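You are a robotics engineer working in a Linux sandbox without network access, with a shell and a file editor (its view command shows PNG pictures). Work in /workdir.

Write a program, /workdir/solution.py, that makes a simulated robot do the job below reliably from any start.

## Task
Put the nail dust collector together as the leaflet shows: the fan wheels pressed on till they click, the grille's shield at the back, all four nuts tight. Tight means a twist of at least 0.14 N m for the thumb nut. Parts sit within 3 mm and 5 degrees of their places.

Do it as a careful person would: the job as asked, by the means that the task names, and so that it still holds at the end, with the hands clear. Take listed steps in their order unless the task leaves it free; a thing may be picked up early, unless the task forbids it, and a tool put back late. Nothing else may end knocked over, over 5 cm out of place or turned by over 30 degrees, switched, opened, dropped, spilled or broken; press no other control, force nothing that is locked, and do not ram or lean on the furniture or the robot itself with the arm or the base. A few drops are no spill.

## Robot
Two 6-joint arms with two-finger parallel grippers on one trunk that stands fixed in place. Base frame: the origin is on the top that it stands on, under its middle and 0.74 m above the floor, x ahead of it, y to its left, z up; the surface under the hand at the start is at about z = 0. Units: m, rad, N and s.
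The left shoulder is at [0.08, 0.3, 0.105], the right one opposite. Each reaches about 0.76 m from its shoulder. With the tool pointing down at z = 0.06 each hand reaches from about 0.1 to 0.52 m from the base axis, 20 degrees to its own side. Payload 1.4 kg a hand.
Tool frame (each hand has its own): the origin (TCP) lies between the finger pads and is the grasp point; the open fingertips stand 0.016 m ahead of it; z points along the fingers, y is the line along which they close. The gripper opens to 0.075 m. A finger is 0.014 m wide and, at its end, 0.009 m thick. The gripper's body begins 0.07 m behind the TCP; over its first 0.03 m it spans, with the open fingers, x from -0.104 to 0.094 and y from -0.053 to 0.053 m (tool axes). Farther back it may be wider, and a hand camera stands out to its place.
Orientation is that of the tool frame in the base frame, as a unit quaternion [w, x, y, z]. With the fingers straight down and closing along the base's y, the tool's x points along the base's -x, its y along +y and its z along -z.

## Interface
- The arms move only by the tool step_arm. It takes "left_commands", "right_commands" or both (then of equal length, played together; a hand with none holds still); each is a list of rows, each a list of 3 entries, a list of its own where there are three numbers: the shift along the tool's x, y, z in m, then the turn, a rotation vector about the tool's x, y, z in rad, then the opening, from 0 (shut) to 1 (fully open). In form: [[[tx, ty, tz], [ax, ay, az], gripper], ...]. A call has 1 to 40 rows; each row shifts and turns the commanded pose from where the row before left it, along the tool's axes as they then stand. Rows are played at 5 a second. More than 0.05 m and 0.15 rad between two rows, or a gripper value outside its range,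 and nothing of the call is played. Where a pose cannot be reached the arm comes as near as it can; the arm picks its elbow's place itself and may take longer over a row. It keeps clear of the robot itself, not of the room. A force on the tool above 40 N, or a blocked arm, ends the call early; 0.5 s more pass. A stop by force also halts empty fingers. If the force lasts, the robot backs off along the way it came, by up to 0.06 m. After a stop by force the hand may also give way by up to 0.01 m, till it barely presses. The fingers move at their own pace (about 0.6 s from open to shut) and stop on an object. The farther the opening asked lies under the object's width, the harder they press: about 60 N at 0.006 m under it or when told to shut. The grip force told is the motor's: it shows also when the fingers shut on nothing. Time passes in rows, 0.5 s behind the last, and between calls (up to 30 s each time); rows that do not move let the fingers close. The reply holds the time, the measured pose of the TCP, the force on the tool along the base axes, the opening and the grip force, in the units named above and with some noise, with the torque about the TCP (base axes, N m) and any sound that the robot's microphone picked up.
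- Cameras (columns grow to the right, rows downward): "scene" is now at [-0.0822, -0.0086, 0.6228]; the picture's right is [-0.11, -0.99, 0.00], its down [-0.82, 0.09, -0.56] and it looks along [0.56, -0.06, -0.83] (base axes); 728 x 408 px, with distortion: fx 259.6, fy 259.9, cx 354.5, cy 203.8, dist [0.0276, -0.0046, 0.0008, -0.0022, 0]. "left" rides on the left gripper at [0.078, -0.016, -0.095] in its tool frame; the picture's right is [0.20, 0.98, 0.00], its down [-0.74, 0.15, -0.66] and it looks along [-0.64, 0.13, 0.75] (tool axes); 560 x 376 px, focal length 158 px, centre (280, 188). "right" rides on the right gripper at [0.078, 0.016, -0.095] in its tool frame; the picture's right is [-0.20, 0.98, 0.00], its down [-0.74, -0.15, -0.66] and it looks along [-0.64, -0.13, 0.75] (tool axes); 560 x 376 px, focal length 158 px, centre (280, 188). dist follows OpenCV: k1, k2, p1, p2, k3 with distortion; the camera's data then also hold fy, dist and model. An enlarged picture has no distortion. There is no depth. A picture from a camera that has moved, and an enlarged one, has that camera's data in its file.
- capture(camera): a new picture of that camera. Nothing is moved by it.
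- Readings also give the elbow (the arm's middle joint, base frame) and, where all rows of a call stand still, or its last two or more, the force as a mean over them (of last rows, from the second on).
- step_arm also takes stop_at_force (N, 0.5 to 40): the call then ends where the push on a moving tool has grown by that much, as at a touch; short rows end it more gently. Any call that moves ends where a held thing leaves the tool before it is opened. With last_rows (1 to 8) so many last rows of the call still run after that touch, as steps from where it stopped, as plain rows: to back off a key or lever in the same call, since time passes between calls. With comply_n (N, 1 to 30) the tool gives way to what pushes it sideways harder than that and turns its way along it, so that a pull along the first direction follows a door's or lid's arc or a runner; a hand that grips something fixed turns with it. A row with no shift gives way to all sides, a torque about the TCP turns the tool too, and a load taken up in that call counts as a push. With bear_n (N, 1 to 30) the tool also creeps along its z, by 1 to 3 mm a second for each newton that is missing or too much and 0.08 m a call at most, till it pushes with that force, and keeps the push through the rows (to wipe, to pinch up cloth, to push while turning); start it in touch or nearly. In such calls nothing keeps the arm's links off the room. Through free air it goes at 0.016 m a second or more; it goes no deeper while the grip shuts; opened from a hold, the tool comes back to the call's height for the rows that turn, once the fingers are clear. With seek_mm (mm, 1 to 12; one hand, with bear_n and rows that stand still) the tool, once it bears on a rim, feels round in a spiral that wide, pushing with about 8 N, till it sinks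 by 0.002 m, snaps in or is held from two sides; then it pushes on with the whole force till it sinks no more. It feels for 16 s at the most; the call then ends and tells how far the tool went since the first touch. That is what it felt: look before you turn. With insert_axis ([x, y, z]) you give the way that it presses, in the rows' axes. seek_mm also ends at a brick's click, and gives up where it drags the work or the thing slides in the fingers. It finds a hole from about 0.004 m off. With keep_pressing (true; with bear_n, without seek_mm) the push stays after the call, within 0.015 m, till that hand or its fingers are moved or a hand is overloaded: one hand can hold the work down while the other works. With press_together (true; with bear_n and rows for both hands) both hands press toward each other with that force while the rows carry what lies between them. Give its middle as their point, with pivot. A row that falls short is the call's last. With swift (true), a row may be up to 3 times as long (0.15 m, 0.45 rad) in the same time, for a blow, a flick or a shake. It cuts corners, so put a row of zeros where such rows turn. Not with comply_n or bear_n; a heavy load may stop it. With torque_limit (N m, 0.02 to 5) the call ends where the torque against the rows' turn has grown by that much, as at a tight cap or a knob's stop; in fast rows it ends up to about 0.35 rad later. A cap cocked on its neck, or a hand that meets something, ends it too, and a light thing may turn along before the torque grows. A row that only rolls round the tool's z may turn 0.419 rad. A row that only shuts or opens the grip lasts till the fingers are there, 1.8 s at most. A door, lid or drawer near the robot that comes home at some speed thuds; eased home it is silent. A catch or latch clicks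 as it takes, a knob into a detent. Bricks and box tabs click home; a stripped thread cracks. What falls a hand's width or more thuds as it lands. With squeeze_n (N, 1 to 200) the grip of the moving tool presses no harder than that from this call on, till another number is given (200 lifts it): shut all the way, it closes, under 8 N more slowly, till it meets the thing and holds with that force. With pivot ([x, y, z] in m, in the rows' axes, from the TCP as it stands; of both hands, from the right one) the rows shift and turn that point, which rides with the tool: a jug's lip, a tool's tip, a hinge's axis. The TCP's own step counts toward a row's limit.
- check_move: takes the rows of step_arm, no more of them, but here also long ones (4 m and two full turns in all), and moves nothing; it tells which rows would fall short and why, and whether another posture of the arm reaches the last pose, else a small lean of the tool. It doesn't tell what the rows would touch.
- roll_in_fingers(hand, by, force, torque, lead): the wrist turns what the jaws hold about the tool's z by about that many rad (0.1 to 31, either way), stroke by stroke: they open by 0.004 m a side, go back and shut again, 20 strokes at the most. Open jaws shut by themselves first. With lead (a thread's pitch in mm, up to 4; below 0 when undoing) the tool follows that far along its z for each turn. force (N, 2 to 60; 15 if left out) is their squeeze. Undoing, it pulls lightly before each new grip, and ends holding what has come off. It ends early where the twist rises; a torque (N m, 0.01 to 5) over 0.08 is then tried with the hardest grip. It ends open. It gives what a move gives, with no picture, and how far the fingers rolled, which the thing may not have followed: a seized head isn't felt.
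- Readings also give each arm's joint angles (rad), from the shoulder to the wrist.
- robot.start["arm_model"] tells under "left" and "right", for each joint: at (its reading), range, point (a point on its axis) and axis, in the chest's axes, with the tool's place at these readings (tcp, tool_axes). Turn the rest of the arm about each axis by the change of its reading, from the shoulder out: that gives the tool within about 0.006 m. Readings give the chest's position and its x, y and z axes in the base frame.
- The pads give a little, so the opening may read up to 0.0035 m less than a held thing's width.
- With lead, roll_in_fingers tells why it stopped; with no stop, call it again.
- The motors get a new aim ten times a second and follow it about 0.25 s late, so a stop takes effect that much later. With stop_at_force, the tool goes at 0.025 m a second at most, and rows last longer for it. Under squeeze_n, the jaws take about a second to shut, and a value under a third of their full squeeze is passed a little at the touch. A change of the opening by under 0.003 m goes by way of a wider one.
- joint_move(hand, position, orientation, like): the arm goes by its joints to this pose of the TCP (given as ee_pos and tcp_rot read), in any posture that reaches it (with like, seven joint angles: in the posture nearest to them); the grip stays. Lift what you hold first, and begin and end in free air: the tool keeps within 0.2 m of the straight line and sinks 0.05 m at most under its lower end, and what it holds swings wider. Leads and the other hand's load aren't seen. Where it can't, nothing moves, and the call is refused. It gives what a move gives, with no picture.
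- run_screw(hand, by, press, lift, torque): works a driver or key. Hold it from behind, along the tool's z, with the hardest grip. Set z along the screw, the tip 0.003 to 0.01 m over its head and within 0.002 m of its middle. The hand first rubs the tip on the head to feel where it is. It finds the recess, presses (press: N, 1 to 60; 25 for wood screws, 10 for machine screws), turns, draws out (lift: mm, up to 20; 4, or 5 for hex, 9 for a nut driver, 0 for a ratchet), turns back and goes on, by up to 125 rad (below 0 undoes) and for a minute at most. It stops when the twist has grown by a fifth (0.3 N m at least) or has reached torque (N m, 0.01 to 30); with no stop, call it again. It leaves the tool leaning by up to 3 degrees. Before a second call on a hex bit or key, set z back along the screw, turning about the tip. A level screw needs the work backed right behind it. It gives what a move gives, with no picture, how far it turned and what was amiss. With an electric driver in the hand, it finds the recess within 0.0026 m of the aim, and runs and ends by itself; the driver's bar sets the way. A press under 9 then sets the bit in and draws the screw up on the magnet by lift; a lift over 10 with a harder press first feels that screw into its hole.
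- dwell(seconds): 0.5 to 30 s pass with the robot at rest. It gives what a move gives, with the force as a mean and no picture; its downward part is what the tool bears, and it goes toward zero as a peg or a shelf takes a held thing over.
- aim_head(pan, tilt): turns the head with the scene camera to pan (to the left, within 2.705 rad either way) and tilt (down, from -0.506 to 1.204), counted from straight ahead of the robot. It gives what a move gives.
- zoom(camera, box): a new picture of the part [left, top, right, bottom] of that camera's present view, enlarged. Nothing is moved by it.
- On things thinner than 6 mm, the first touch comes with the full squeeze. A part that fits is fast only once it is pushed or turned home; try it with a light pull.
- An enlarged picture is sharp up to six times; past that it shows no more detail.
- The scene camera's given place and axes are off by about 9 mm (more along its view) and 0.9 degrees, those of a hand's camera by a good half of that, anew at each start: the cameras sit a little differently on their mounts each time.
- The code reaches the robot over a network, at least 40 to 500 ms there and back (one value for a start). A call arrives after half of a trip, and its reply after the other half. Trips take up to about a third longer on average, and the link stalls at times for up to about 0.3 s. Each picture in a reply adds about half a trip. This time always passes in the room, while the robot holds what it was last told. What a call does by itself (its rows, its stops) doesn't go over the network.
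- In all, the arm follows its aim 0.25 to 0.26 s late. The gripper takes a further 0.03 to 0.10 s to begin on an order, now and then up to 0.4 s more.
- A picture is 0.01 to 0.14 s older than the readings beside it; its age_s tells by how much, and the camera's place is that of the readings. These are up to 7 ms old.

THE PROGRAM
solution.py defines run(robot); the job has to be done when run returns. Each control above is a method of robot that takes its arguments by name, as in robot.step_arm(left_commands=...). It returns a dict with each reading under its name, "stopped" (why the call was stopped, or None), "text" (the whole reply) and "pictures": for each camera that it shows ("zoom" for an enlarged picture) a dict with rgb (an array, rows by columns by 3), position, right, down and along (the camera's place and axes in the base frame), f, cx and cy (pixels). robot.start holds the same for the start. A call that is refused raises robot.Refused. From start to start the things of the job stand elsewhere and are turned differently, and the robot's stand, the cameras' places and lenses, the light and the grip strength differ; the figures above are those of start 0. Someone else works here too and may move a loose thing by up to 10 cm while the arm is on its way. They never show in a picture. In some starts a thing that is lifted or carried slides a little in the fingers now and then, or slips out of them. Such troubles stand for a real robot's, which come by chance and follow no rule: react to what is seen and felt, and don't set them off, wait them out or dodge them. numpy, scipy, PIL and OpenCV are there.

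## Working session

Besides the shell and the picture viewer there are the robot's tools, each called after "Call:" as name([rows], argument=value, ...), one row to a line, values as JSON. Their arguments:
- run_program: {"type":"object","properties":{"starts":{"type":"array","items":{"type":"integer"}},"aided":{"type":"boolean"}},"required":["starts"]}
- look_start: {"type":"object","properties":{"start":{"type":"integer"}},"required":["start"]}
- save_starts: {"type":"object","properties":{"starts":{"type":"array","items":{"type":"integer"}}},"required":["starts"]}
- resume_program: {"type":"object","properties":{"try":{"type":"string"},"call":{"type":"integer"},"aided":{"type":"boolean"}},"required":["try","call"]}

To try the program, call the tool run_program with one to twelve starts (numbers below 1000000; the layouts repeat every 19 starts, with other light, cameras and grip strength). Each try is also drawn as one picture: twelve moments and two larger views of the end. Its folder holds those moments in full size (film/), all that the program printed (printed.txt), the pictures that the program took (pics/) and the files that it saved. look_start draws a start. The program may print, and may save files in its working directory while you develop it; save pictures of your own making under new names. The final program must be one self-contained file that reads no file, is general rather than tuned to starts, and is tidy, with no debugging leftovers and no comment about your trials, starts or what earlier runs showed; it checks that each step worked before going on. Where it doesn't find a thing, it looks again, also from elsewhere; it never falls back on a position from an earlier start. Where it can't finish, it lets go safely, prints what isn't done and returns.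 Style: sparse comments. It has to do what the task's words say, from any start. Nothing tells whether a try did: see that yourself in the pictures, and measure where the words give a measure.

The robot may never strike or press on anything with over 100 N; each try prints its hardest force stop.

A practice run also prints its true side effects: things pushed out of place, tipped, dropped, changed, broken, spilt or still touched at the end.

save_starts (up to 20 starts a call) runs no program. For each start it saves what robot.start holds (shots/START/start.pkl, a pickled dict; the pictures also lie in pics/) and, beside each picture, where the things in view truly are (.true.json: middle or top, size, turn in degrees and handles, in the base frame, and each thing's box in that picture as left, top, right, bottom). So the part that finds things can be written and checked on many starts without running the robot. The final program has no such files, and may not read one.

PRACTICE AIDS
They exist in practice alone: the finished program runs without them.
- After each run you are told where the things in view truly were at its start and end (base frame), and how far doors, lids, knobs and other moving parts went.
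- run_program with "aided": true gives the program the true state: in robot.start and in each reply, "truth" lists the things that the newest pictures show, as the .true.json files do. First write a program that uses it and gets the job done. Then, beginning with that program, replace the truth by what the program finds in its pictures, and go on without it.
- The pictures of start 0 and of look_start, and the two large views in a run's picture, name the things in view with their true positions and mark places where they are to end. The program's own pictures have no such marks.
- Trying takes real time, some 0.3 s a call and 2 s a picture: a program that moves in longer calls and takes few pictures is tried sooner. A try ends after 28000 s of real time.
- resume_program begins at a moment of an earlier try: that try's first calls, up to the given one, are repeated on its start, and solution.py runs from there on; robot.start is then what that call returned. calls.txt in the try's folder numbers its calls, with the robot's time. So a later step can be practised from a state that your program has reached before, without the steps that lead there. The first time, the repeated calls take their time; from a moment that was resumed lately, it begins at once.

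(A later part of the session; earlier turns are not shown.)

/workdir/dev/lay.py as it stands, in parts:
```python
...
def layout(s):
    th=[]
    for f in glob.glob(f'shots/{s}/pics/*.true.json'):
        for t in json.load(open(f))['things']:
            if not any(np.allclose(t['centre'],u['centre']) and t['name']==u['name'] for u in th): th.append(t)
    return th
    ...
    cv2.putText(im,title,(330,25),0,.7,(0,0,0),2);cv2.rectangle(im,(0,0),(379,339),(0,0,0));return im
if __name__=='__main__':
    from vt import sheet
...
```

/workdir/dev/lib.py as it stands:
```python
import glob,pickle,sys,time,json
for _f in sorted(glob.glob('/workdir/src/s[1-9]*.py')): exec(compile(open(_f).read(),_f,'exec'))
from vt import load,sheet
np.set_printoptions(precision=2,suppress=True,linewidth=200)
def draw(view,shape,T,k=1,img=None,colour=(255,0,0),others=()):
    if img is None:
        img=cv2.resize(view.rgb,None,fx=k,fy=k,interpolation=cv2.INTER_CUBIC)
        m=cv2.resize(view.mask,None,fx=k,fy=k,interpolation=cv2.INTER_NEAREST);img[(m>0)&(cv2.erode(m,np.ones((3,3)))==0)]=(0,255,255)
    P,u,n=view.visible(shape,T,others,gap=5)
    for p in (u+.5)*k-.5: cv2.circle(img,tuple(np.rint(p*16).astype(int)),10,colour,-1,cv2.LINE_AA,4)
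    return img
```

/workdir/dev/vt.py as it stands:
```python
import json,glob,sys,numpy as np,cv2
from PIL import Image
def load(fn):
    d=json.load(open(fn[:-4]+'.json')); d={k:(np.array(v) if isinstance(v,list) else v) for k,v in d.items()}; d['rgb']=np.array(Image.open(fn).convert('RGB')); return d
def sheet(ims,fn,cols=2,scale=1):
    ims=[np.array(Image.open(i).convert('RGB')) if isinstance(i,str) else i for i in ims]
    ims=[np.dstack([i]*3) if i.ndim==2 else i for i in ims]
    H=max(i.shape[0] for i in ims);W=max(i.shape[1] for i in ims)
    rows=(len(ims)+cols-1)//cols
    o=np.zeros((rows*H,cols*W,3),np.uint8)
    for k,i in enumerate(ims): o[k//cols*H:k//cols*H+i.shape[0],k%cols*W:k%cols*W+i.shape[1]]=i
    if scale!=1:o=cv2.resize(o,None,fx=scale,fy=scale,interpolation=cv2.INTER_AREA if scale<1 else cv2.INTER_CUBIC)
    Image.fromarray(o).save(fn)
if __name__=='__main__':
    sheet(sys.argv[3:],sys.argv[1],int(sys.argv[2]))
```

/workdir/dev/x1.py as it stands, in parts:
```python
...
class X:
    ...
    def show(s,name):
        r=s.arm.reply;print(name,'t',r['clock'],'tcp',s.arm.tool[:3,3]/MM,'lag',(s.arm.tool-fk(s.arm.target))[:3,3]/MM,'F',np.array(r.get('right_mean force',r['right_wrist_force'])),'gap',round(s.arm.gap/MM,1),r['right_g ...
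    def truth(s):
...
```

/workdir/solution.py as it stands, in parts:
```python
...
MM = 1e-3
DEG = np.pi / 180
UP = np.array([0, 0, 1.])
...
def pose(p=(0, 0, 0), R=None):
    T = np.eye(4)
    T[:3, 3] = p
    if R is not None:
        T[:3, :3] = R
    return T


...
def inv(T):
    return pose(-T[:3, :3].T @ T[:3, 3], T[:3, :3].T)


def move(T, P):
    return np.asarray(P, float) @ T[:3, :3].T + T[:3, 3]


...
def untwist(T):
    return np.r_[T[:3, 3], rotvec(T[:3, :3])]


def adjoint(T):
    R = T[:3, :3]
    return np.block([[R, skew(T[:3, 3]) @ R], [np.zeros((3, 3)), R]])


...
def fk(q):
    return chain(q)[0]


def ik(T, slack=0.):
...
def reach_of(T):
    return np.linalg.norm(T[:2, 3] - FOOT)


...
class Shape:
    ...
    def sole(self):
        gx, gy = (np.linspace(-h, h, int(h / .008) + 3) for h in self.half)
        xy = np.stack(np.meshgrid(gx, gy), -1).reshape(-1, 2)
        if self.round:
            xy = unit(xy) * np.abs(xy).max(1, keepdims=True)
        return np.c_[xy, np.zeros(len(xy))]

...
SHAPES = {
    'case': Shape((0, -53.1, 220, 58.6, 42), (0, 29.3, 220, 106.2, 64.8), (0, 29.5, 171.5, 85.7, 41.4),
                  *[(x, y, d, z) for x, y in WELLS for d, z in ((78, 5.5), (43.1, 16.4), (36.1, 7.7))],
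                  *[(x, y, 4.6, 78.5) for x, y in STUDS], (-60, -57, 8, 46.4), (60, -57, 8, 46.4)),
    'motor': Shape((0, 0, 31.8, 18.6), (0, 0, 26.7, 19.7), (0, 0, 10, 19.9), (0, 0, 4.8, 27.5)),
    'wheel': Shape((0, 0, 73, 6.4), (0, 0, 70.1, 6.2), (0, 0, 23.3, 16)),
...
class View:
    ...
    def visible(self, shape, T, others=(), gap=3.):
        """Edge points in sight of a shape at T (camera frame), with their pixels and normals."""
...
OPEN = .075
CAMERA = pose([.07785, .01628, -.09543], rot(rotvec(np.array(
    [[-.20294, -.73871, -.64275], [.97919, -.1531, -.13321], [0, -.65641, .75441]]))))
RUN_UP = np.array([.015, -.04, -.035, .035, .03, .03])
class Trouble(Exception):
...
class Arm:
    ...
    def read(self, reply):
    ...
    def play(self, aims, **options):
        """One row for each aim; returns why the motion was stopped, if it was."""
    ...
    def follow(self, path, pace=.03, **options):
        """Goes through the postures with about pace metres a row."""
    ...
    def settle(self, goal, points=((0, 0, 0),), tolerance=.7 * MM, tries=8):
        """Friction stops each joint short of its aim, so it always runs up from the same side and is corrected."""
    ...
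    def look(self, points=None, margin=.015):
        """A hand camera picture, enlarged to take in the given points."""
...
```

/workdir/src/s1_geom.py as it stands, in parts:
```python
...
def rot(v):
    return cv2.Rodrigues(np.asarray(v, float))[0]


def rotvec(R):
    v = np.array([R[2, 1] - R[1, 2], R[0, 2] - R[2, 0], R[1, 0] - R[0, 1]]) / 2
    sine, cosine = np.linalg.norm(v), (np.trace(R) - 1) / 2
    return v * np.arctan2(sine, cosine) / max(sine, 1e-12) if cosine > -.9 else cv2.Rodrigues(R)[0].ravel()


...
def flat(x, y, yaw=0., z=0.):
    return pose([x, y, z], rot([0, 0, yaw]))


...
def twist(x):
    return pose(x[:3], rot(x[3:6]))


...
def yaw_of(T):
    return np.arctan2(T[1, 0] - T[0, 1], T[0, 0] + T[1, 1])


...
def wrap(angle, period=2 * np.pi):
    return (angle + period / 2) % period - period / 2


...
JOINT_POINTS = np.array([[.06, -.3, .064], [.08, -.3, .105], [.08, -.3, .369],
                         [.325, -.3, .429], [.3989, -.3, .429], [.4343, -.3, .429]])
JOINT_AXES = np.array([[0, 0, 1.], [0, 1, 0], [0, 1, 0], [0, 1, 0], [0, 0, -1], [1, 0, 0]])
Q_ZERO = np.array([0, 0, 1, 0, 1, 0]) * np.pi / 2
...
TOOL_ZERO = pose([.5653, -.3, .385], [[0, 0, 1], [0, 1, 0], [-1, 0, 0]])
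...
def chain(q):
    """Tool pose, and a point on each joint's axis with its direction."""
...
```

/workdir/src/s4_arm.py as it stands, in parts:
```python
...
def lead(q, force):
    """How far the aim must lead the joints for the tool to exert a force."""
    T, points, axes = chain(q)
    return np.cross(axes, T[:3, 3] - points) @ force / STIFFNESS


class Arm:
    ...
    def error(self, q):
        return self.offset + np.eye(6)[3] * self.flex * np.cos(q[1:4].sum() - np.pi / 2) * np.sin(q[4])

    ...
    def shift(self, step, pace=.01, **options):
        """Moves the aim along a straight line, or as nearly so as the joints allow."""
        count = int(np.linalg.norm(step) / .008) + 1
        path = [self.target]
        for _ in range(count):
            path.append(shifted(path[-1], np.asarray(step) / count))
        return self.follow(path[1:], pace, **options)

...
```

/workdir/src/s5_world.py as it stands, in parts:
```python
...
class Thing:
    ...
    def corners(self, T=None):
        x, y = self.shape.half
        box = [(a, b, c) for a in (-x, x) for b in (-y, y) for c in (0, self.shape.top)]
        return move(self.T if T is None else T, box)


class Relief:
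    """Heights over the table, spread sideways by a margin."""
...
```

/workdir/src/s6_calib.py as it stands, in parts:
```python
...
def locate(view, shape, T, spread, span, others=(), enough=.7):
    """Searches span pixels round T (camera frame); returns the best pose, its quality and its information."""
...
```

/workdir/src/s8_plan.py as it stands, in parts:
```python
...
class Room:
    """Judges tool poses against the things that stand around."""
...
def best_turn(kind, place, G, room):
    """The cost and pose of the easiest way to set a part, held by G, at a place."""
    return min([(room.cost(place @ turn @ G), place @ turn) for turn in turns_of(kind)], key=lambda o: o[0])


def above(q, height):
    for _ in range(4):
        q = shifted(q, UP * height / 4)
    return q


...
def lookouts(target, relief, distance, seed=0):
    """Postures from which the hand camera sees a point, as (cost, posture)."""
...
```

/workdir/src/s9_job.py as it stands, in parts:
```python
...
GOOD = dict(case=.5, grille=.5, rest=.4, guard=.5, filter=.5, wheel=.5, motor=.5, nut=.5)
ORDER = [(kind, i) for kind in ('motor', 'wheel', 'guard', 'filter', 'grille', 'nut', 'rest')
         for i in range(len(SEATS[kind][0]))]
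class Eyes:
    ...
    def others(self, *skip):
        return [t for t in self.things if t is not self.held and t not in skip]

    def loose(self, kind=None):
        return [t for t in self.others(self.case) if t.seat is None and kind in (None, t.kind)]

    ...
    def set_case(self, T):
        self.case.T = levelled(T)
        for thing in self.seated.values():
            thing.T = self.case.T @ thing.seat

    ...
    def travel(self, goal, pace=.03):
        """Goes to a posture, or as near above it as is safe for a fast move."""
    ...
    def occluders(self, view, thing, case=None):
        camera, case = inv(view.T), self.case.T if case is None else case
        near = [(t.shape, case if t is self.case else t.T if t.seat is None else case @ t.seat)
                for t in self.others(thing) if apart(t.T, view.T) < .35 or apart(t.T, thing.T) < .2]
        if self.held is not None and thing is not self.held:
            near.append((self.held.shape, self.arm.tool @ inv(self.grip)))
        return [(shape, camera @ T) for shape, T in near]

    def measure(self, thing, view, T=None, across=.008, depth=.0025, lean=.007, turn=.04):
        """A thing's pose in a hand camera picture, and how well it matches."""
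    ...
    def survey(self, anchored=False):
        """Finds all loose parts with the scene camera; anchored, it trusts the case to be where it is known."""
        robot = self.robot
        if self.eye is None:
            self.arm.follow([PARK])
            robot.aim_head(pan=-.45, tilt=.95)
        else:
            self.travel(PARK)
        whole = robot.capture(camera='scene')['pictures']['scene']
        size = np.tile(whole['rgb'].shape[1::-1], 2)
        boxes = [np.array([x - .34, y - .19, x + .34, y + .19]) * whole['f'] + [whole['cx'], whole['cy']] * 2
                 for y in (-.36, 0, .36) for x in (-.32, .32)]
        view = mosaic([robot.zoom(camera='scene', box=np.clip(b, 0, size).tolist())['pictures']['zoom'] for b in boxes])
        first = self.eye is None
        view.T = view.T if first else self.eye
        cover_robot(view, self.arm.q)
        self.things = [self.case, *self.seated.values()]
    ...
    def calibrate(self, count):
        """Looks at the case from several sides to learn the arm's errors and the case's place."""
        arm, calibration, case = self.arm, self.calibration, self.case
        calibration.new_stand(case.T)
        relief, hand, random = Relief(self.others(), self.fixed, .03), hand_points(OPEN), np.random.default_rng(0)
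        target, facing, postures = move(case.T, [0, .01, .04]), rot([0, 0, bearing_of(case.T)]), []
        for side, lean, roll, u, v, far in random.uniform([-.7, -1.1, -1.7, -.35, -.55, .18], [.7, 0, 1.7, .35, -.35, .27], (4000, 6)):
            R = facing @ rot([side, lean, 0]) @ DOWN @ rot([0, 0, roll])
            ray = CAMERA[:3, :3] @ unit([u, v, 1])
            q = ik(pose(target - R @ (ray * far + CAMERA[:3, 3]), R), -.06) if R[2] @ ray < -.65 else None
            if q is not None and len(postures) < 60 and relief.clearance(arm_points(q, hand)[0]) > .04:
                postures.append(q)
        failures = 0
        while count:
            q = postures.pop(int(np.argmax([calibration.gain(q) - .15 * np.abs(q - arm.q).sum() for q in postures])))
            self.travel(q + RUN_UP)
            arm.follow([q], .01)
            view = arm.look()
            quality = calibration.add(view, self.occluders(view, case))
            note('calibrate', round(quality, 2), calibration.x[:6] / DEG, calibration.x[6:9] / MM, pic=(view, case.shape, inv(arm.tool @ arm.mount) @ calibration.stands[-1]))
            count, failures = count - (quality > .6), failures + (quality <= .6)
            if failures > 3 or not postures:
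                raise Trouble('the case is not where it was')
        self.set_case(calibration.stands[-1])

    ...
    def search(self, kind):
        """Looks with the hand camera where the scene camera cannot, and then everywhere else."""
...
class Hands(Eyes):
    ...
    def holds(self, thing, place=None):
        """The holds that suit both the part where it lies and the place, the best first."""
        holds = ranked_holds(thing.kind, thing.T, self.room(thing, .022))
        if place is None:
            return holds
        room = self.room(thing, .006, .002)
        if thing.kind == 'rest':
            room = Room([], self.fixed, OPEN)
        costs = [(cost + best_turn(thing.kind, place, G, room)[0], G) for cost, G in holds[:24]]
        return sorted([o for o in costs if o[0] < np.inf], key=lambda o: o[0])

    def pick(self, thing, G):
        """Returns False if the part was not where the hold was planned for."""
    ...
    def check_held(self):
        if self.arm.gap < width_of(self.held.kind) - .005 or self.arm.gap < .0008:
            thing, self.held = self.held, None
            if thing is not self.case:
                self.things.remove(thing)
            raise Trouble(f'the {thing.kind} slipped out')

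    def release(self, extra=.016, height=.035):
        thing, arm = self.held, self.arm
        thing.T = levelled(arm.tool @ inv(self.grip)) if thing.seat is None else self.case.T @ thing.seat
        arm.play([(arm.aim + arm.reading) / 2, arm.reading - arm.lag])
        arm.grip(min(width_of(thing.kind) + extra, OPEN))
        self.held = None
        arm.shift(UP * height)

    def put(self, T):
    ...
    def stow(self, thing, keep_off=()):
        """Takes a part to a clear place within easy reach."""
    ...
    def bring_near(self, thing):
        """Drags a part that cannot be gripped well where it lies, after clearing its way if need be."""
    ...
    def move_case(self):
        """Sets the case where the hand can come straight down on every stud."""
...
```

View /workdir/view/a.png

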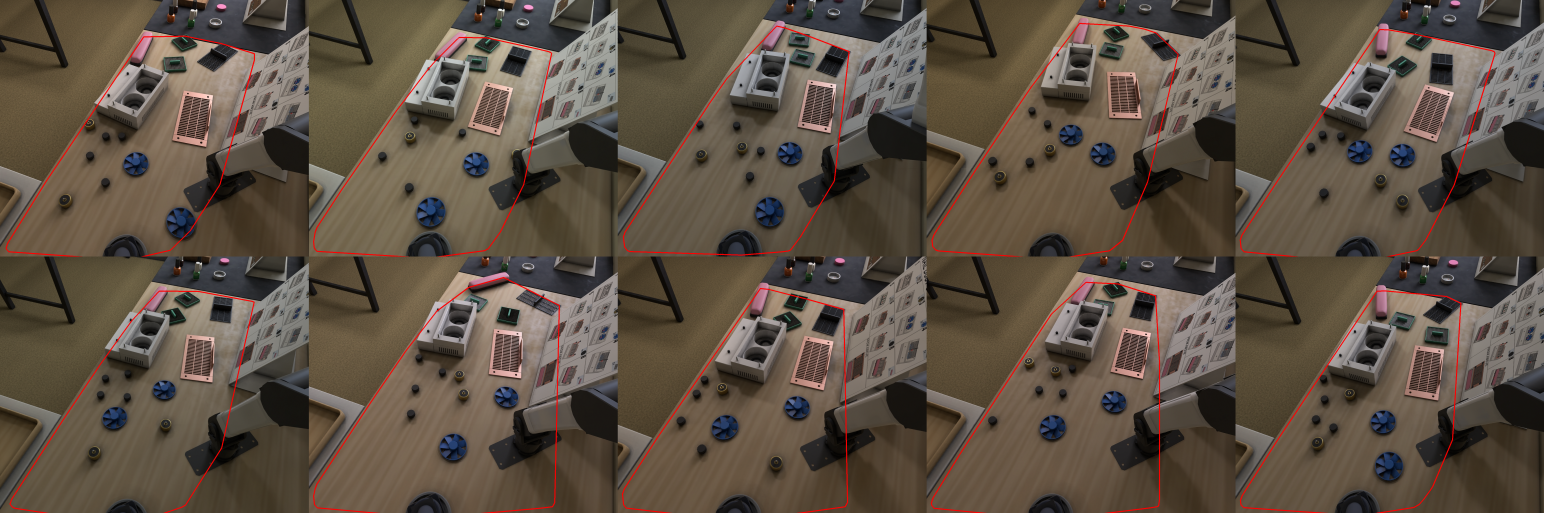

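```bash
cd /workdir; cat > src/t1_fit.py <<'E'


class Job(Hands):
    def fetch(self, kind, seat):
        for _ in range(7):
            if not self.loose(kind):
                self.survey()
            if not self.loose(kind):
                self.search(kind)
            thing = min(self.loose(kind), key=lambda t: abs(reach_of(t.T) - .25))
            self.bring_near(thing)
            holds = self.holds(thing, self.case.T @ seat)
            note('fetch', kind, thing.T[:2, 3] / MM, [round(c, 1) for c, _ in holds[:3]])
            if not holds:
                self.stow(thing)
            elif self.pick(thing, holds[0][1]):
                return thing
        raise Trouble(f'the {kind} could not be picked up')

    def sight_held(self, loosely):
        """Measures how the part sits in the fingers."""
        arm, thing = self.arm, self.held
        self.check_held()
        view = arm.look(thing.corners(arm.tool @ inv(self.grip)), .008)
        camera = inv(arm.mount)
        for slack in (1, 5) if loosely else (.4, 1, 5):
            spread = np.array([1.5 * MM, .6 * MM, 1.5 * MM, .7 * DEG, 2 * DEG, .5 * DEG]) * [slack, 1, slack, 1, slack, 1]
            spread = np.sqrt(adjoint(self.grip) ** 2 @ spread ** 2)
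            if thing.shape.round:
                spread[5] = .001
            seen, quality, _ = locate(view, thing.shape, camera @ inv(self.grip), spread, 2 * slack * MM * view.f / .125)
            note('held', slack, round(quality, 2), untwist(inv(self.grip) @ inv(seen) @ camera) / MMDEG, pic=(view, thing.shape, seen))
            if quality > GOOD[thing.kind]:
                self.grip = inv(seen) @ camera
                return
        self.put_back()

    def put_back(self):
        kind = self.held.kind
        self.put(self.held.T)
        raise Trouble(f'the {kind} sits badly in the fingers')

    def sight_case(self, across=.003):
        view = self.arm.look(self.case.corners(), .005)
        for across in (across, .012):
            T, quality = self.measure(self.case, view, across=across, turn=across * 4)
            if quality > GOOD['case']:
                self.set_case(T)
                return T
        raise Trouble('the case is not where it was')

    def height(self, place):
        return move(inv(place), (self.arm.tool @ inv(self.grip))[:3, 3])[2]

    def posture(self, place, height):
        q = ik(place @ pose(height * UP) @ self.grip, .03)
        if q is None:
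            self.put_back()
        return q

    def insert(self, seat):
        arm, thing, kind = self.arm, self.held, self.held.kind
        rim = SEATS[kind][1] * MM
        arm.shift(UP * .03)
        self.sight_held(True)
        cost, place = best_turn(kind, self.case.T @ seat, self.grip, self.seat_room(thing))
        note('turn', round(cost, 1))
        if cost == np.inf:
            self.put_back()
        seat = inv(self.case.T) @ place
        clear = max(.088 - seat[2, 3], rim + .015)
        self.travel(above(self.posture(place, 0), clear))
        arm.settle(above(self.posture(place, 0), clear), tolerance=2 * MM)
        self.check_held()
        place = self.sight_case() @ seat
        points = move(inv(self.grip), thing.shape.sole[::7])
        for attempt in range(5):
            q = self.posture(place, rim)
            lift = dip(q, .005)
            if attempt == 0:
                arm.follow([above(q, h) - arm.lag + RUN_UP / 2 for h in np.arange(clear - rim, .009, -.01)], .012)
            miss = arm.settle(q - lift, points, .45 * MM)
            self.sight_held(False)
            place = self.sight_case(.0015) @ seat
            off = (move(inv(place) @ fk(arm.q + lift), move(inv(self.grip), thing.shape.sole))
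                   - thing.shape.sole - rim * UP)
            if thing.shape.round:
                off = off.mean(0, keepdims=True)
            note('hover', round(miss / MM, 2), untwist(inv(place) @ fk(arm.q + lift) @ inv(self.grip)) / MMDEG)
            if np.abs(off[:, :2]).max() < (.55 + .15 * attempt) * MM:
                break
        arm.play([arm.aim + lift * k for k in (.4, .8, 1.2, 1.6, 2, 2.4, 2.8)])
        note('dipped', untwist(inv(place) @ arm.tool @ inv(self.grip)) / MMDEG, self.sounds())
        if self.height(place) < rim - .002:
            arm.follow([self.posture(place, h) - arm.lag for h in np.arange(self.height(place) - .002, -.004, -.002)], .004)
            note('lowered', untwist(inv(place) @ arm.tool @ inv(self.grip)) / MMDEG, self.sounds())
        base = arm.aim.copy()
        for force in (4, 8, 14, 20, 26) if kind == 'wheel' else (3,):
            arm.play([(arm.aim + base + lead(arm.q, -force * UP)) / 2, base + lead(arm.q, -force * UP)])
            note('pressed', force, untwist(inv(place) @ arm.tool @ inv(self.grip)) / MMDEG, arm.reply['right_wrist_force'], self.sounds())
        if kind == 'nut':
            self.screw(place)
        thing.seat = seat
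        self.release(.006, clear)
        case = self.sight_case()
        T, quality = self.measure(thing, arm.look(thing.corners(), .008), case @ seat, .002, .003, .03, .02)
        note('seated', kind, round(quality, 2), untwist(inv(case @ seat) @ T) / MMDEG)

    def seat_room(self, thing):
        return Room([], self.fixed, OPEN) if thing.kind == 'rest' else self.room(thing, .006, .002)

    def sounds(self):
        return [line for line in self.arm.reply['text'].split('\n') if not line.startswith(('left_', 'right_', 'chest', 'head', 'clock'))]

    def screw(self, place):
        arm = self.arm
        for _ in range(8):
            arm.read(self.robot.roll_in_fingers(hand='right', by=15, force=15, torque=.2, lead=.8))
            arm.adrift = True
            note('rolled', untwist(inv(place) @ arm.tool @ inv(self.grip)) / MMDEG, arm.gap / MM, arm.reply['stopped'], self.sounds())
            if arm.reply['stopped']:
                break

    def step(self, kind, index):
        seat = pose(np.array(SEATS[kind][0][index]) * MM)
        thing = self.fetch(kind, seat)
        self.insert(seat)
        self.seated[kind, index] = thing

    def prepare(self):
        self.survey()
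        self.calibrate(5)
        self.survey(anchored=True)
        self.move_case()

    def work(self):
        if not self.calibration.sights:
            self.prepare()
            checkpoint(self)
        for kind, index in ORDER:
            if (kind, index) not in self.seated:
                self.step(kind, index)
                checkpoint(self)


def run(robot):
    Job(robot).work()
E
python3 - <<'E'
def sub(fn,a,b):
    s=open(fn).read();assert a in s,(fn,a);open(fn,'w').write(s.replace(a,b))
sub('/workdir/src/s9_job.py',"""        room = self.room(thing, .006, .002)
        if thing.kind == 'rest':
            room = Room([], self.fixed, OPEN)
""","""        room = self.seat_room(thing)
""")
E
cat > dev/hook.py <<'E'


import pickle as _pickle, time as _time, base64 as _b64, zlib as _zlib, traceback as _tb
np.set_printoptions(precision=1, suppress=True, linewidth=200)
MMDEG = np.repeat([MM, DEG], 3)
class Logged:
    def __init__(s, robot, n=0):
        s._r = robot; s.start = robot.start; s.Refused = robot.Refused; s.n = n; s.clock = 0; s.log = []
    def __getattr__(s, name):
        f = getattr(s._r, name)
        def g(**k):
            s.n += 1
            r = f(**k); s.clock = r.get('clock', s.clock)
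            s.log.append((s.n, name, k, {a: b for a, b in r.items() if a != 'pictures'}))
            if r.get('stopped'): note('STOPPED', name, r['stopped'])
            for line in r['text'].split('\n'):
                if 'thud' in line or 'crack' in line: note('HEARD', line)
            return r
        return g
_L = None
_file = open('log.txt', 'w')
_count = [0]
def note(*a, pic=None):
    tag = ''
    if pic:
        view, shape, T = pic; im = view.rgb.copy(); _count[0] += 1
        im[(view.mask > 0) & (cv2.erode(view.mask, np.ones((3, 3))) == 0)] = (0, 255, 255)
        try:
            for p in view.visible(shape, T, (), 5)[1]: cv2.circle(im, tuple(np.rint(p * 16).astype(int)), 9, (255, 0, 0), -1, cv2.LINE_AA, 4)
        except Exception: pass
        tag = f'#{_count[0]}'; cv2.imwrite(f'o{_count[0]:03d}.jpg', im[..., ::-1], [cv2.IMWRITE_JPEG_QUALITY, 90])
        if DEV.get('views', 1): _views.append((_count[0], _L.n, view.T, view.f, view.centre, T, _job and _job.arm.gap, _job and _job.arm.mount))
    print(f'{_L.n} {_L.clock:.0f}s', *a, tag, file=_file, flush=True)
_views = []
_job = None
def checkpoint(job):
    robot = job.robot; job.robot = job.arm.robot = None; reply = job.arm.reply; job.arm.reply = {k: v for k, v in reply.items() if k != 'pictures'}
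    def plain(o, seen):
        if isinstance(o, (Eyes, Arm, Calibration, Thing)):
            if id(o) in seen: return ('@ref', seen[id(o)])
            seen[id(o)] = len(seen); k = seen[id(o)]
            return ('@obj', type(o).__name__, k, {a: plain(b, seen) for a, b in o.__dict__.items() if a != 'shape'})
        if isinstance(o, list): return [plain(x, seen) for x in o]
        if isinstance(o, dict): return {a: plain(b, seen) for a, b in o.items()}
        return o
    whole = {k: (v if k != 'rgb' else v * 0) for k, v in robot.start['pictures']['right'].items()}
    open(f'state{_L.n}.z', 'wb').write(_zlib.compress(_pickle.dumps((_L.n, plain(job, {}), whole)), 9))
    job.robot = job.arm.robot = robot
    note('CHECKPOINT', len(job.seated))
    if len(job.seated) >= DEV.get('until', 99): raise KeyboardInterrupt
def _restore(o, seen):
    if isinstance(o, tuple) and o and isinstance(o[0], str) and o[0] == '@ref': return seen[o[1]]
    if isinstance(o, tuple) and o and isinstance(o[0], str) and o[0] == '@obj':
        x = seen[o[2]] = object.__new__(globals()[o[1]])
        for a, b in o[3].items(): setattr(x, a, _restore(b, seen))
        if o[1] == 'Thing': x.shape = SHAPES[x.kind]
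        return x
    if isinstance(o, list): return [_restore(x, seen) for x in o]
    if isinstance(o, dict): return {a: _restore(b, seen) for a, b in o.items()}
    return o
def run(robot):
    global _L, _job
    t = _time.time(); _L = Logged(robot)
    if DEV.get('state'):
        _L.n, state, whole = _pickle.loads(_zlib.decompress(_b64.b64decode(DEV['state'])))
        _L.start = dict(robot.start, pictures={'right': whole})
        _job = _restore(state, {}); _job.robot = _job.arm.robot = _L
        for a, b in DEV.get('defaults', {}).items(): _job.__dict__.setdefault(a, b)
    else:
        _job = Job(_L)
    try: (experiment if 'experiment' in globals() else Job.work)(_job)
    except KeyboardInterrupt: pass
    except Exception:
        note(_tb.format_exc()); print(_tb.format_exc()[-300:])
    finally:
        _pickle.dump((_L.log, _views), open('log.pkl', 'wb')); note('real', round(_time.time() - t), 'cpu', round(_time.process_time()))
E
cat > dev/mk.py <<'E'
import sys,glob,base64
DEV={};extra=''
for a in sys.argv[1:]:
    k,v=a.split('=')
    if k=='state': DEV[k]=base64.b64encode(open(v,'rb').read()).decode()
    elif k=='exp': extra=open(v).read()
    else: DEV[k]=eval(v)
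s=''.join(open(f).read() for f in sorted(glob.glob('/workdir/src/[st][1-9]*.py')))
open('/workdir/solution.py','w').write(s+f'\n\nDEV = {DEV!r}\n'+open('/workdir/dev/hook.py').read()+extra)
E
cat > dev/o.py <<'E'
import sys,glob
sys.path.insert(0,'/workdir/dev')
from vt import sheet
r=sorted(glob.glob(f'/workdir/runs/{sys.argv[1]}*'))[-1];n=[int(x) for x in sys.argv[2:]]
sheet([f'{r}/o{i:03d}.jpg' for i in n],'/workdir/view/a.png',min(3,len(n)) if len(n)!=4 else 2)
E
python3 dev/mk.py until=2 && python3 -c "
import ast;ast.parse(open('/workdir/solution.py').read())"; python3 -m pyflakes solution.py 2>&1 | head
```

```text
python3.13: No module named pyflakes
```

Call:
run_program(starts=[2], aided=true)

```text
start 2: the program ran to its end; ended at 211 s after 102 calls; force stops 0; side effects: none; picture: runs/013_start2/film.png
truly, at the start (base frame, m): dust collector case middle [0.486, -0.269, 0.041], turned 143.0 degrees; fan motor middle [0.291, 0.009, 0.014], turned -33.0 degrees; pleated filter middle [0.548, -0.476, 0.011], turned 134.0 degrees; fan motor middle [0.264, -0.107, 0.014], turned -133.0 degrees; pleated filter middle [0.657, -0.524, 0.011], turned 145.0 degrees; fan guard middle [0.486, -0.584, 0.011], turned -54.0 degrees; top grille middle [0.317, -0.406, 0.014], turned 141.0 degrees; wrist rest middle [0.713, -0.428, 0.018], turned 135.0 degrees; fan wheel middle [0.19, -0.23, 0.008], turned -34.0 degrees; fan wheel middle [0.063, -0.103, 0.008], turned -21.0 degrees; thumb nut middle [0.348, -0.121, 0.008], turned -135.0 degrees; thumb nut middle [0.403, -0.017, 0.008], turned 113.0 degrees; thumb nut middle [0.231, -0.154, 0.008], turned -58.0 degrees; thumb nut middle [0.171, -0.094, 0.008], turned 83.0 degrees;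 bamboo tray middle [0.288, 0.391, 0.015], turned 45.0 degrees; dust collector leaflet middle [0.242, -0.609, 0.133], turned 132.0 degrees
truly, at the end (base frame, m): dust collector case middle [0.428, -0.216, 0.041], turned 105.0 degrees; fan motor middle [0.291, 0.009, 0.014], turned -33.0 degrees; fan motor middle [0.266, -0.105, 0.014], turned -132.0 degrees; top grille middle [0.317, -0.406, 0.014], turned 141.0 degrees; wrist rest middle [0.713, -0.428, 0.018], turned 135.0 degrees; fan wheel middle [0.19, -0.23, 0.008], turned -34.0 degrees; fan wheel middle [0.063, -0.103, 0.008], turned -21.0 degrees; thumb nut middle [0.343, -0.034, 0.008], turned -135.0 degrees; thumb nut middle [0.403, -0.017, 0.008], turned 113.0 degrees; thumb nut middle [0.231, -0.154, 0.008], turned -58.0 degrees; thumb nut middle [0.171, -0.094, 0.008], turned 83.0 degrees; bamboo tray middle [0.288, 0.391, 0.015], turned 45.0 degrees
626, in step
    self.insert(seat)
    ~~~~~~~~~~~^^^^^^
  File "solution.py", line 1568, in insert
    self.put_back()
    ~~~~~~~~~~~~~^^
  File "solution.py", line 1540, in put_back
    raise Trouble(f'the {kind} sits badly in the fingers')
<run_path>.Trouble: the motor sits badly in the fingers
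```

```bash
cd /workdir; cut -c1-190 runs/013_start2/log.txt | grep -v '^ ' | sed 's/np.float64//g' | grep -v 'survey' | head -50
```

```text
12 35s calibrate 0.57 [0. 0. 0. 0. 0. 0.] [0. 0. 0.] #1
15 39s calibrate 0.59 [0. 0. 0. 0. 0. 0.] [0. 0. 0.] #2
18 43s calibrate 0.79 [-0.   0.8  1.7  3.7 -1.   2.6] [ 1.2 -0.2 -4.2] #3
21 51s calibrate 0.8 [ 0.   0.4  1.8  4.1 -0.2  2.9] [ 0.1 -3.3 -4.2] #4
24 56s calibrate 0.79 [-0.  -0.2  1.9  4.5 -0.2  3. ] [ 1.7 -3.1 -1.4] #5
27 62s calibrate 0.8 [ 0.   0.3  1.1  4.9 -0.2  3.1] [ 2.1 -3.9 -0.9] #6
30 68s calibrate 0.82 [ 0.   0.3  1.1  4.9 -0.3  3.2] [ 2.2 -4.1 -0.4] #7
38 74s measure case 0.83 [-18.9 -10.    0.2  -0.1   0.1   1.3] #8
38 74s case place 0.35 15 105 ['nut'] 0.4 
38 74s stow nut 1.7 [ 325.3 -116.7] [315.4 -32.3] 
40 94s measure nut 0.64 [-3.3 -1.3 -0.6 -0.4  0.8  0.1] #9
43 98s at grasp nut 0.9 [ 0.2  0.2 -1.1 -0.1  0.   0. ] [ 0.3 -0.7 -0.5  0.7  0.6  0.6] 
44 100s grip 20.8 53.1 [ 0.4 -0.  -0.2 -0.   0.2  0. ] 
47 105s put [ 3.3  0.7  0.4  0.5 -0.3 -0.1] 
58 115s measure case 0.79 [-0.4 -0.1 -0.5  0.1 -0.  -0. ] #10
58 115s case place 0.35 15 105 [] 0.4 
60 134s measure case 0.77 [-0.9 -3.3 -0.2  0.1  0.2  0.1] #11
64 140s at grasp case 0.7 [ 0.2 -1.2  4.  -0.1  0.3 -0.1] [ 0.2 -1.   0.2  0.   0.5  0.4] 
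65 141s grip 9.8 53.0 [-0.1 -0.   3.4  0.   0.2 -0. ] 
67 146s carried [-3.  -3.1 18.9 -0.4  0.1  0.3] 9.799999999999999 
74 157s calibrate 0.75 [ 0.   0.4  1.   4.9 -0.3  3.2] [ 2.3 -4.1 -0.4] #12
77 162s calibrate 0.76 [ 0.   0.3  1.1  4.9 -0.2  3.3] [ 2.5 -4.2 -0.3] #13
80 168s calibrate 0.76 [-0.   0.2  1.2  4.8 -0.2  3.3] [ 2.7 -4.  -0.6] #14
88 175s measure case 0.85 [-0.  -1.5 -0.6  0.   0.2 -0.1] #15
88 175s CHECKPOINT 0 
88 175s fetch motor [ 240.2 -102.3] [(1.2), (1.3), (1.3)] 
90 195s measure motor 0.76 [-0.7  0.4 -5.5 -0.6  0.7  0.2] #16
93 200s at grasp motor 0.7 [-0.4  0.4  0.6 -0.5  0.3 -0.1] [ 0.2 -0.9 -0.2  0.4  0.4  0.5] 
94 201s grip 30.1 52.9 [-0.3  0.   0.8 -0.   0.3 -0. ] 
96 202s held 1 0.69 [-1.7 -1.  -0.4 -0.4 -0.5  0.2] #17
96 202s turn inf 
99 207s put [ 1.8  1.2 -2.1  0.4 -0.5  0. ] 
102 211s Traceback (most recent call last):
<run_path>.Trouble: the motor sits badly in the fingers
102 211s real 229 cpu 65 
```

```bash
cd /workdir; cat > dev/st.py <<'E'
from lib import *
import zlib
for _f in sorted(glob.glob('/workdir/src/t[1-9]*.py')): exec(compile(open(_f).read(),_f,'exec'))
_h=open('/workdir/dev/hook.py').read();exec(_h[_h.index('def _restore'):_h.index('def run')])
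MMDEG=np.repeat([MM,DEG],3)
def note(*a,**k): pass
def state(fn):
    n,s,w=pickle.loads(zlib.decompress(open(fn,'rb').read()));return _restore(s,{})
E
cat > dev/t7.py <<'E'
from st import *
from scipy.optimize import least_squares
j=state('runs/013_start2/state88.z');c=j.calibration;arm=j.arm
print([ (np.round(T[:2,3]/MM),round(yaw_of(T)/DEG,1),round(reach_of(T)/MM)) for T in c.stands]);print(np.sqrt(np.diag(c.covariance))[:6]/DEG,np.sqrt(np.diag(c.covariance))[13:]/MM)
truth=[flat(.486,-.269,143*DEG),flat(.428,-.216,105*DEG)];print([round(reach_of(T)/MM) for T in truth])
def res(x,fix):
    arm.offset,arm.mount,arm.flex=x[:6],CAMERA@twist(x[6:12]),.4*DEG+x[12];r=[x[:13]/c.SPREAD/fix[2],x[13:]/np.tile([fix[0],fix[0],fix[1]],2)]
    out=[]
    for rd,s,T,cov in c.sights:
        seen=inv(fk(rd+arm.error(rd))@arm.mount)@truth[s]@flat(*x[13+3*s:16+3*s]);m=untwist(inv(T)@seen);out.append(m/MMDEG);r.append(m/np.repeat([.5*MM,.15*DEG],3))
    res.out=np.array(out);return np.concatenate(r)
for fix in((.0005,.008,1),(.05,.1,1),(.05,.1,3)):
    s=least_squares(res,np.zeros(19),args=(fix,));x=s.x;print(round(s.cost,1),x[:6]/DEG,x[6:9]/MM,x[9:13]/DEG,x[13:]/MM);print(np.sqrt((res.out**2).mean(0)))
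E
python3 dev/t7.py
```

```text
[(array([ 462., -268.]), np.float64(142.2), 404), (array([ 404., -213.]), np.float64(104.2), 355)]
[1.05 0.19 0.3  0.16 0.08 0.59] [ 5.07  5.54 18.5   6.55  1.   18.58]
[427, 377]
500.5 [-0.65  2.97 -3.45  6.05 -0.44  3.19] [  0.66 -12.2    6.32] [ 0.76 -0.66  0.56  1.11] [  2.51   4.22 -24.66   2.39   4.49 -22.  ]
[2.43 1.42 3.22 0.39 0.36 0.19]
51.3 [ 0.02  0.37  1.03  4.92 -0.29  3.2 ] [ 2.22 -3.9  -0.56] [ 0.61 -0.63  0.47 -0.01] [ 19.36  12.97 -13.04   9.05  21.95 -11.83]
[0.59 0.66 0.68 0.2  0.23 0.12]
40.4 [ 0.09  0.38  0.99  4.94 -0.29  3.21] [ 2.22 -3.98 -0.5 ] [ 0.61 -0.63  0.47 -0.01] [ 19.64  12.53 -11.87   9.49  21.87 -10.7 ]
[0.59 0.64 0.68 0.2  0.23 0.12]
```

```bash
cd /workdir; cat > dev/e9.py <<'E'
def experiment(job):
    job.survey();job.calibrate(5);job.survey(anchored=True);arm=job.arm;out=[];rng=np.random.default_rng(1)
    things=[job.case]*8+job.loose('grille')*9+job.loose('wheel')*4+job.loose('guard')*4+job.loose('filter')*2+job.loose('motor')*2
    for i,t in enumerate(things):
        f=lookouts(t.T[:3,3]+.02*UP,Relief(job.others(),job.fixed,.02),.17 if t.shape.round else .2,i)
        f=[o for o in f if o[0]<4]
        if not f: continue
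        q=f[rng.integers(len(f))][1]
        try: job.travel(q+RUN_UP*rng.choice([-1,1],6))
        except Trouble: continue
        before=arm.reading.copy();arm.follow([q],.01);way=arm.reading-before
        view=arm.look(t.corners(),.03);T,quality=job.measure(t,view,across=.012,depth=.01,lean=.03)
        seen,quality,H=locate(view,t.shape,inv(view.T)@T,[.01,.01,.01,.05,.05,.001 if t.shape.round else .05],4,job.occluders(view,t))
        out.append((t.kind,t.T,arm.reading.copy(),way,seen,quality,H))
    _pickle.dump((out,job.calibration.sights,job.calibration.x),open('sights.pkl','wb'))
E
python3 dev/mk.py exp=dev/e9.py
```

```text
(no output)
```

Call:
run_program(starts=[2,4], aided=true)

```text
start 2: the program ran to its end; ended at 61 s after 27 calls; force stops 0; side effects: none; picture: runs/014_start2/film.png
truly, at the start (base frame, m): dust collector case middle [0.486, -0.269, 0.041], turned 143.0 degrees; fan motor middle [0.291, 0.009, 0.014], turned -33.0 degrees; pleated filter middle [0.548, -0.476, 0.011], turned 134.0 degrees; fan motor middle [0.264, -0.107, 0.014], turned -133.0 degrees; pleated filter middle [0.657, -0.524, 0.011], turned 145.0 degrees; fan guard middle [0.486, -0.584, 0.011], turned -54.0 degrees; top grille middle [0.317, -0.406, 0.014], turned 141.0 degrees; wrist rest middle [0.713, -0.428, 0.018], turned 135.0 degrees; fan wheel middle [0.19, -0.23, 0.008], turned -34.0 degrees; fan wheel middle [0.063, -0.103, 0.008], turned -21.0 degrees; thumb nut middle [0.348, -0.121, 0.008], turned -135.0 degrees; thumb nut middle [0.403, -0.017, 0.008], turned 113.0 degrees; thumb nut middle [0.231, -0.154, 0.008], turned -58.0 degrees; thumb nut middle [0.171, -0.094, 0.008], turned 83.0 degrees; bamboo tray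 middle [0.288, 0.391, 0.015], turned 45.0 degrees; dust collector leaflet middle [0.242, -0.609, 0.133], turned 132.0 degrees
truly, at the end (base frame, m): dust collector case middle [0.486, -0.269, 0.041], turned 143.0 degrees; fan motor middle [0.291, 0.009, 0.014], turned -33.0 degrees; pleated filter middle [0.548, -0.476, 0.011], turned 134.0 degrees; fan motor middle [0.264, -0.107, 0.014], turned -133.0 degrees; pleated filter middle [0.657, -0.524, 0.011], turned 145.0 degrees; fan guard middle [0.486, -0.584, 0.011], turned -54.0 degrees; top grille middle [0.317, -0.406, 0.014], turned 141.0 degrees; wrist rest middle [0.713, -0.428, 0.018], turned 135.0 degrees; fan wheel middle [0.19, -0.23, 0.008], turned -34.0 degrees; fan wheel middle [0.063, -0.103, 0.008], turned -21.0 degrees; thumb nut middle [0.348, -0.121, 0.008], turned -135.0 degrees; thumb nut middle [0.403, -0.017, 0.008], turned 113.0 degrees; thumb nut middle [0.231, -0.154, 0.008], turned -58.0 degrees; thumb nut middle [0.171, -0.094, 0.008], turned 83.0 degrees; bamboo tray middle [0.288, 0.391, 0.015], turned 45.0 degrees; dust collector leaflet middle [0.242, -0.609, 0.133], turned 132.0 degrees
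n experiment
    job.survey();job.calibrate(5);job.survey(anchored=True);arm=job.arm;out=[];rng=np.random.default_rng(1)
                 ~~~~~~~~~~~~~^^^
  File "solution.py", line 1267, in calibrate
    raise Trouble('the case is not where it was')
<run_path>.Trouble: the case is not where it was

start 4: the program ran to its end; ended at 280 s after 143 calls; force stops 0; side effects: none; picture: runs/014_start4/film.png
truly, at the start (base frame, m): dust collector case middle [0.461, -0.188, 0.041], turned 130.0 degrees; fan motor middle [0.155, -0.123, 0.014], turned -17.0 degrees; pleated filter middle [0.543, -0.391, 0.011], turned -160.0 degrees; fan motor middle [0.08, -0.149, 0.014], turned -118.0 degrees; pleated filter middle [0.651, -0.527, 0.011], turned -152.0 degrees; fan guard middle [0.47, -0.523, 0.011], turned -35.0 degrees; top grille middle [0.308, -0.373, 0.014], turned 132.0 degrees; wrist rest middle [0.713, -0.387, 0.018], turned 152.0 degrees; fan wheel middle [0.201, -0.213, 0.008], turned -135.0 degrees; fan wheel middle [0.267, -0.107, 0.008], turned 37.0 degrees; thumb nut middle [0.367, -0.026, 0.008], turned 163.0 degrees; thumb nut middle [0.34, 0.017, 0.008], turned 134.0 degrees; thumb nut middle [0.337, -0.074, 0.008], turned -140.0 degrees; thumb nut middle [0.188, 0.023, 0.008], turned 50.0 degrees; bamboo tray middle [0.252, 0.426, 0.015], turned 45.0 degrees; dust collector leaflet middle [0.197, -0.565, 0.133], turned 130.0 degrees
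truly, at the end (base frame, m): dust collector case middle [0.461, -0.188, 0.041], turned 130.0 degrees; fan motor middle [0.155, -0.123, 0.014], turned -17.0 degrees; fan motor middle [0.08, -0.149, 0.014], turned -118.0 degrees; pleated filter middle [0.651, -0.527, 0.011], turned -152.0 degrees; fan guard middle [0.47, -0.523, 0.011], turned -35.0 degrees; top grille middle [0.308, -0.373, 0.014], turned 132.0 degrees; wrist rest middle [0.713, -0.387, 0.018], turned 152.0 degrees; fan wheel middle [0.201, -0.213, 0.008], turned -135.0 degrees; fan wheel middle [0.267, -0.107, 0.008], turned 37.0 degrees; thumb nut middle [0.367, -0.026, 0.008], turned 163.0 degrees; thumb nut middle [0.34, 0.017, 0.008], turned 134.0 degrees; thumb nut middle [0.337, -0.074, 0.008], turned -140.0 degrees; thumb nut middle [0.188, 0.023, 0.008], turned 50.0 degrees; bamboo tray middle [0.252, 0.426, 0.015], turned 45.0 degrees; dust collector leaflet middle [0.196, -0.566, 0.133], turned 131.0 degrees
```

```bash
cd /workdir; grep -E 'calibrate|STOP' runs/014_start[24]/log.txt | cut -c1-150; cat > dev/t7.py <<'E'
from st import *
from lay import layout
from scipy.optimize import least_squares
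def data(run,s):
    out,sights,x=pickle.load(open(run+'/sights.pkl','rb'));th=layout(s);D=[]
    def truth(kind,T):
        t=min([t for t in th if t['name'].endswith(kind)],key=lambda t:np.linalg.norm(np.array(t['centre'][:2])-T[:2,3]));G=flat(*t['centre'][:2],t['yaw']*DEG)
        if SHAPES[kind].round:G=flat(*t['centre'][:2],yaw_of(T))
        elif abs(wrap(yaw_of(G)-yaw_of(T)))>2:G=G@flat(0,0,np.pi)
        return (kind,*t['centre']),G
    for kind,T,rd,way,seen,q,H in out:
        if q>.6:D.append((*truth(kind,T),rd,way,seen,np.linalg.inv(H+np.eye(6))))
    for rd,s,T,cov in sights:D.append((*truth('case',out[0][1]),rd,-RUN_UP,T,cov))
    return D
def gfk(q,d):
    R,t=np.eye(3),np.zeros(3)
    for i,(p,a,ang) in enumerate(zip(JOINT_POINTS,JOINT_AXES,q-Q_ZERO)):
        t=t+R@d[i,:3];P=R@p+t;R=R@rot(d[i,3:])@rot(a*ang);t=P-R@p
    return pose(t,R)@TOOL_ZERO
def grav(q):
    T,P,A=chain(q);ms=[(1.2,(P[1]+P[2])/2,2),(1.0,(P[2]+P[3])/2,3),(.4,P[4],4),(.9,move(T,[-.03,0,-.09]),6)]
    return np.array([sum(m*np.cross(A[j],c-P[j])@(-9.8*UP) for m,c,k in ms if j<k) for j in range(6)])
TERMS=dict(off=(6,3*DEG),mount=(6,[4*MM]*3+[.7*DEG]*3),flex=(6,[.003,.003,.003,.03,.03,.03]),back=(6,.3*DEG),gain=(6,.03),trans=(18,8*MM),rots=(18,1*DEG),pivot=(6,1.),sin=(12,1*DEG),base=(3,20*MM),cart=(3,3*DEG),piv1=(1,2.))
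def solve(D,use,show=False):
    keys=sorted({d[0] for d in D});sig=np.concatenate([np.broadcast_to(TERMS[u][1],TERMS[u][0]) for u in use]);n=len(sig);G=[grav(d[2]) for d in D]
    def res(x):
        p={u:np.zeros(v[0]) for u,v in TERMS.items()};i=0
        for u in use:p[u]=x[i:i+TERMS[u][0]]*sig[i:i+TERMS[u][0]];i+=TERMS[u][0]
        r=[x];o=[];e=[]
        for (key,T0,rd,way,seen,cov),g in zip(D,G):
            q=rd+p['off']+p['flex']*g+p['back']*np.sign(way)+p['gain']*(rd-[0,.5,1.4,1,1.57,0])+p['sin'][:6]*np.sin(2*rd)+p['sin'][6:]*np.cos(2*rd)
            d=np.c_[p['trans'].reshape(6,3),p['rots'].reshape(6,3)];d[0,:3]+=p['base'];T=gfk(q,d)
            Tr,P,A=chain(rd);T[:3,3]-=((p['pivot']+p['piv1'])*p['off'])@np.cross(A,Tr[:3,3]-P);T[:3,:3]=rot(p['cart'])@T[:3,:3]
            k=keys.index(key);m=untwist(inv(seen)@inv(T@CAMERA@twist(p['mount']))@T0@flat(*x[n+3*k:n+3*k+3]*[.4*MM,.4*MM,.3*DEG]));o.append(m/MMDEG);e.append(np.r_[T[:3,3]-Tr[:3,3],rotvec(Tr[:3,:3].T@T[:3,:3])]/MMDEG)
            r.append(np.linalg.solve(np.linalg.cholesky(cov+np.diag(np.repeat([.4*MM,.12*DEG],3)**2)),m))
        res.o,res.p,res.e=np.array(o),p,np.array(e);return np.concatenate(r)
    s=least_squares(res,np.zeros(n+3*len(keys)),loss='soft_l1',f_scale=2,max_nfev=12);res(s.x)
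    print(use,round(s.cost),np.median(np.abs(res.o),0))
    if show:
        for u in use:print('  ',u,res.p[u]/(MM if u in('trans','base') else MMDEG if u=='mount' else 1 if u in('gain','pivot','piv1') else DEG))
        print('   tcp error rms',np.sqrt((res.e**2).mean(0)))
    return res
if __name__=='__main__':
    D=data('runs/014_start4',4);print(len(D))
    solve(D,['off','mount','flex'],1)
    for u in('back','gain','trans','rots','pivot','sin','base','cart'):solve(D,['off','mount','flex',u])
E
python3 dev/t7.py
```

```text
runs/014_start2/log.txt:12 34s calibrate 0.61 [ 0.  -0.2  0.7  3.8 -1.8  3. ] [ 4.5  1.  -4.8] #1
runs/014_start2/log.txt:15 41s calibrate 0.5 [ 0.  -0.2  0.7  3.8 -1.8  3. ] [ 4.5  1.  -4.8] #2
runs/014_start2/log.txt:18 45s calibrate 0.61 [-0.  -0.2  1.3  4.2 -3.3  1.9] [ 4.1 -2.4 -8. ] #3
runs/014_start2/log.txt:21 52s calibrate 0.58 [-0.  -0.2  1.3  4.2 -3.3  1.9] [ 4.1 -2.4 -8. ] #4
runs/014_start2/log.txt:24 56s calibrate 0.51 [-0.  -0.2  1.3  4.2 -3.3  1.9] [ 4.1 -2.4 -8. ] #5
runs/014_start2/log.txt:27 60s calibrate 0.55 [-0.  -0.2  1.3  4.2 -3.3  1.9] [ 4.1 -2.4 -8. ] #6
runs/014_start2/log.txt:    job.survey();job.calibrate(5);job.survey(anchored=True);arm=job.arm;out=[];rng=np.random.default_rng(1)
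runs/014_start2/log.txt:  File "solution.py", line 1267, in calibrate
runs/014_start4/log.txt:12 33s calibrate 0.78 [ 0.   0.3  0.1 -0.5  0.3 -0.4] [-1.  -0.4  0.9] #1
runs/014_start4/log.txt:15 40s calibrate 0.76 [-0.   0.2  1.  -0.2 -0.3 -1.4] [ 3.1 -0.3  2.9] #2
runs/014_start4/log.txt:18 47s calibrate 0.79 [ 0.   0.2  0.4  0.2 -0.2 -1.3] [ 2.5 -1.9  6.2] #3
runs/014_start4/log.txt:21 54s calibrate 0.74 [ 0.   0.4  0.1  0.3 -0.1 -1.2] [ 2.9 -2.   7.1] #4
runs/014_start4/log.txt:24 58s calibrate 0.83 [-0.   0.3  0.1  0.3 -0.1 -1.3] [ 3.  -2.   7.1] #5
41
['off', 'mount', 'flex'] 671 [0.62 0.49 1.3  0.35 0.51 0.25]
   off [-0.02  0.35 -0.56  0.61 -0.31 -1.82]
   mount [ 4.82 -3.19  6.93 -0.06 -0.09 -0.61]
   flex [-0.    0.01  0.02  0.36  0.72  0.41]
   tcp error rms [1.14 0.83 1.86 0.54 0.56 1.79]
['off', 'mount', 'flex', 'back'] 614 [0.6  0.35 1.35 0.34 0.41 0.22]
['off', 'mount', 'flex', 'gain'] 646 [0.78 0.43 1.19 0.36 0.5  0.18]
['off', 'mount', 'flex', 'trans'] 604 [0.7  0.48 0.77 0.37 0.57 0.17]
['off', 'mount', 'flex', 'rots'] 608 [0.53 0.64 0.81 0.29 0.46 0.19]
['off', 'mount', 'flex', 'pivot'] 679 [0.69 0.47 1.27 0.32 0.5  0.24]
['off', 'mount', 'flex', 'sin'] 694 [0.73 0.63 1.16 0.36 0.49 0.21]
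['off', 'mount', 'flex', 'base'] 642 [0.77 0.49 1.21 0.38 0.57 0.2 ]
['off', 'mount', 'flex', 'cart'] 647 [0.64 0.44 1.15 0.3  0.39 0.23]
```

```bash
cd /workdir; python3 dev/o.py 014_start2 1 2 3
```

```text
(no output)
```

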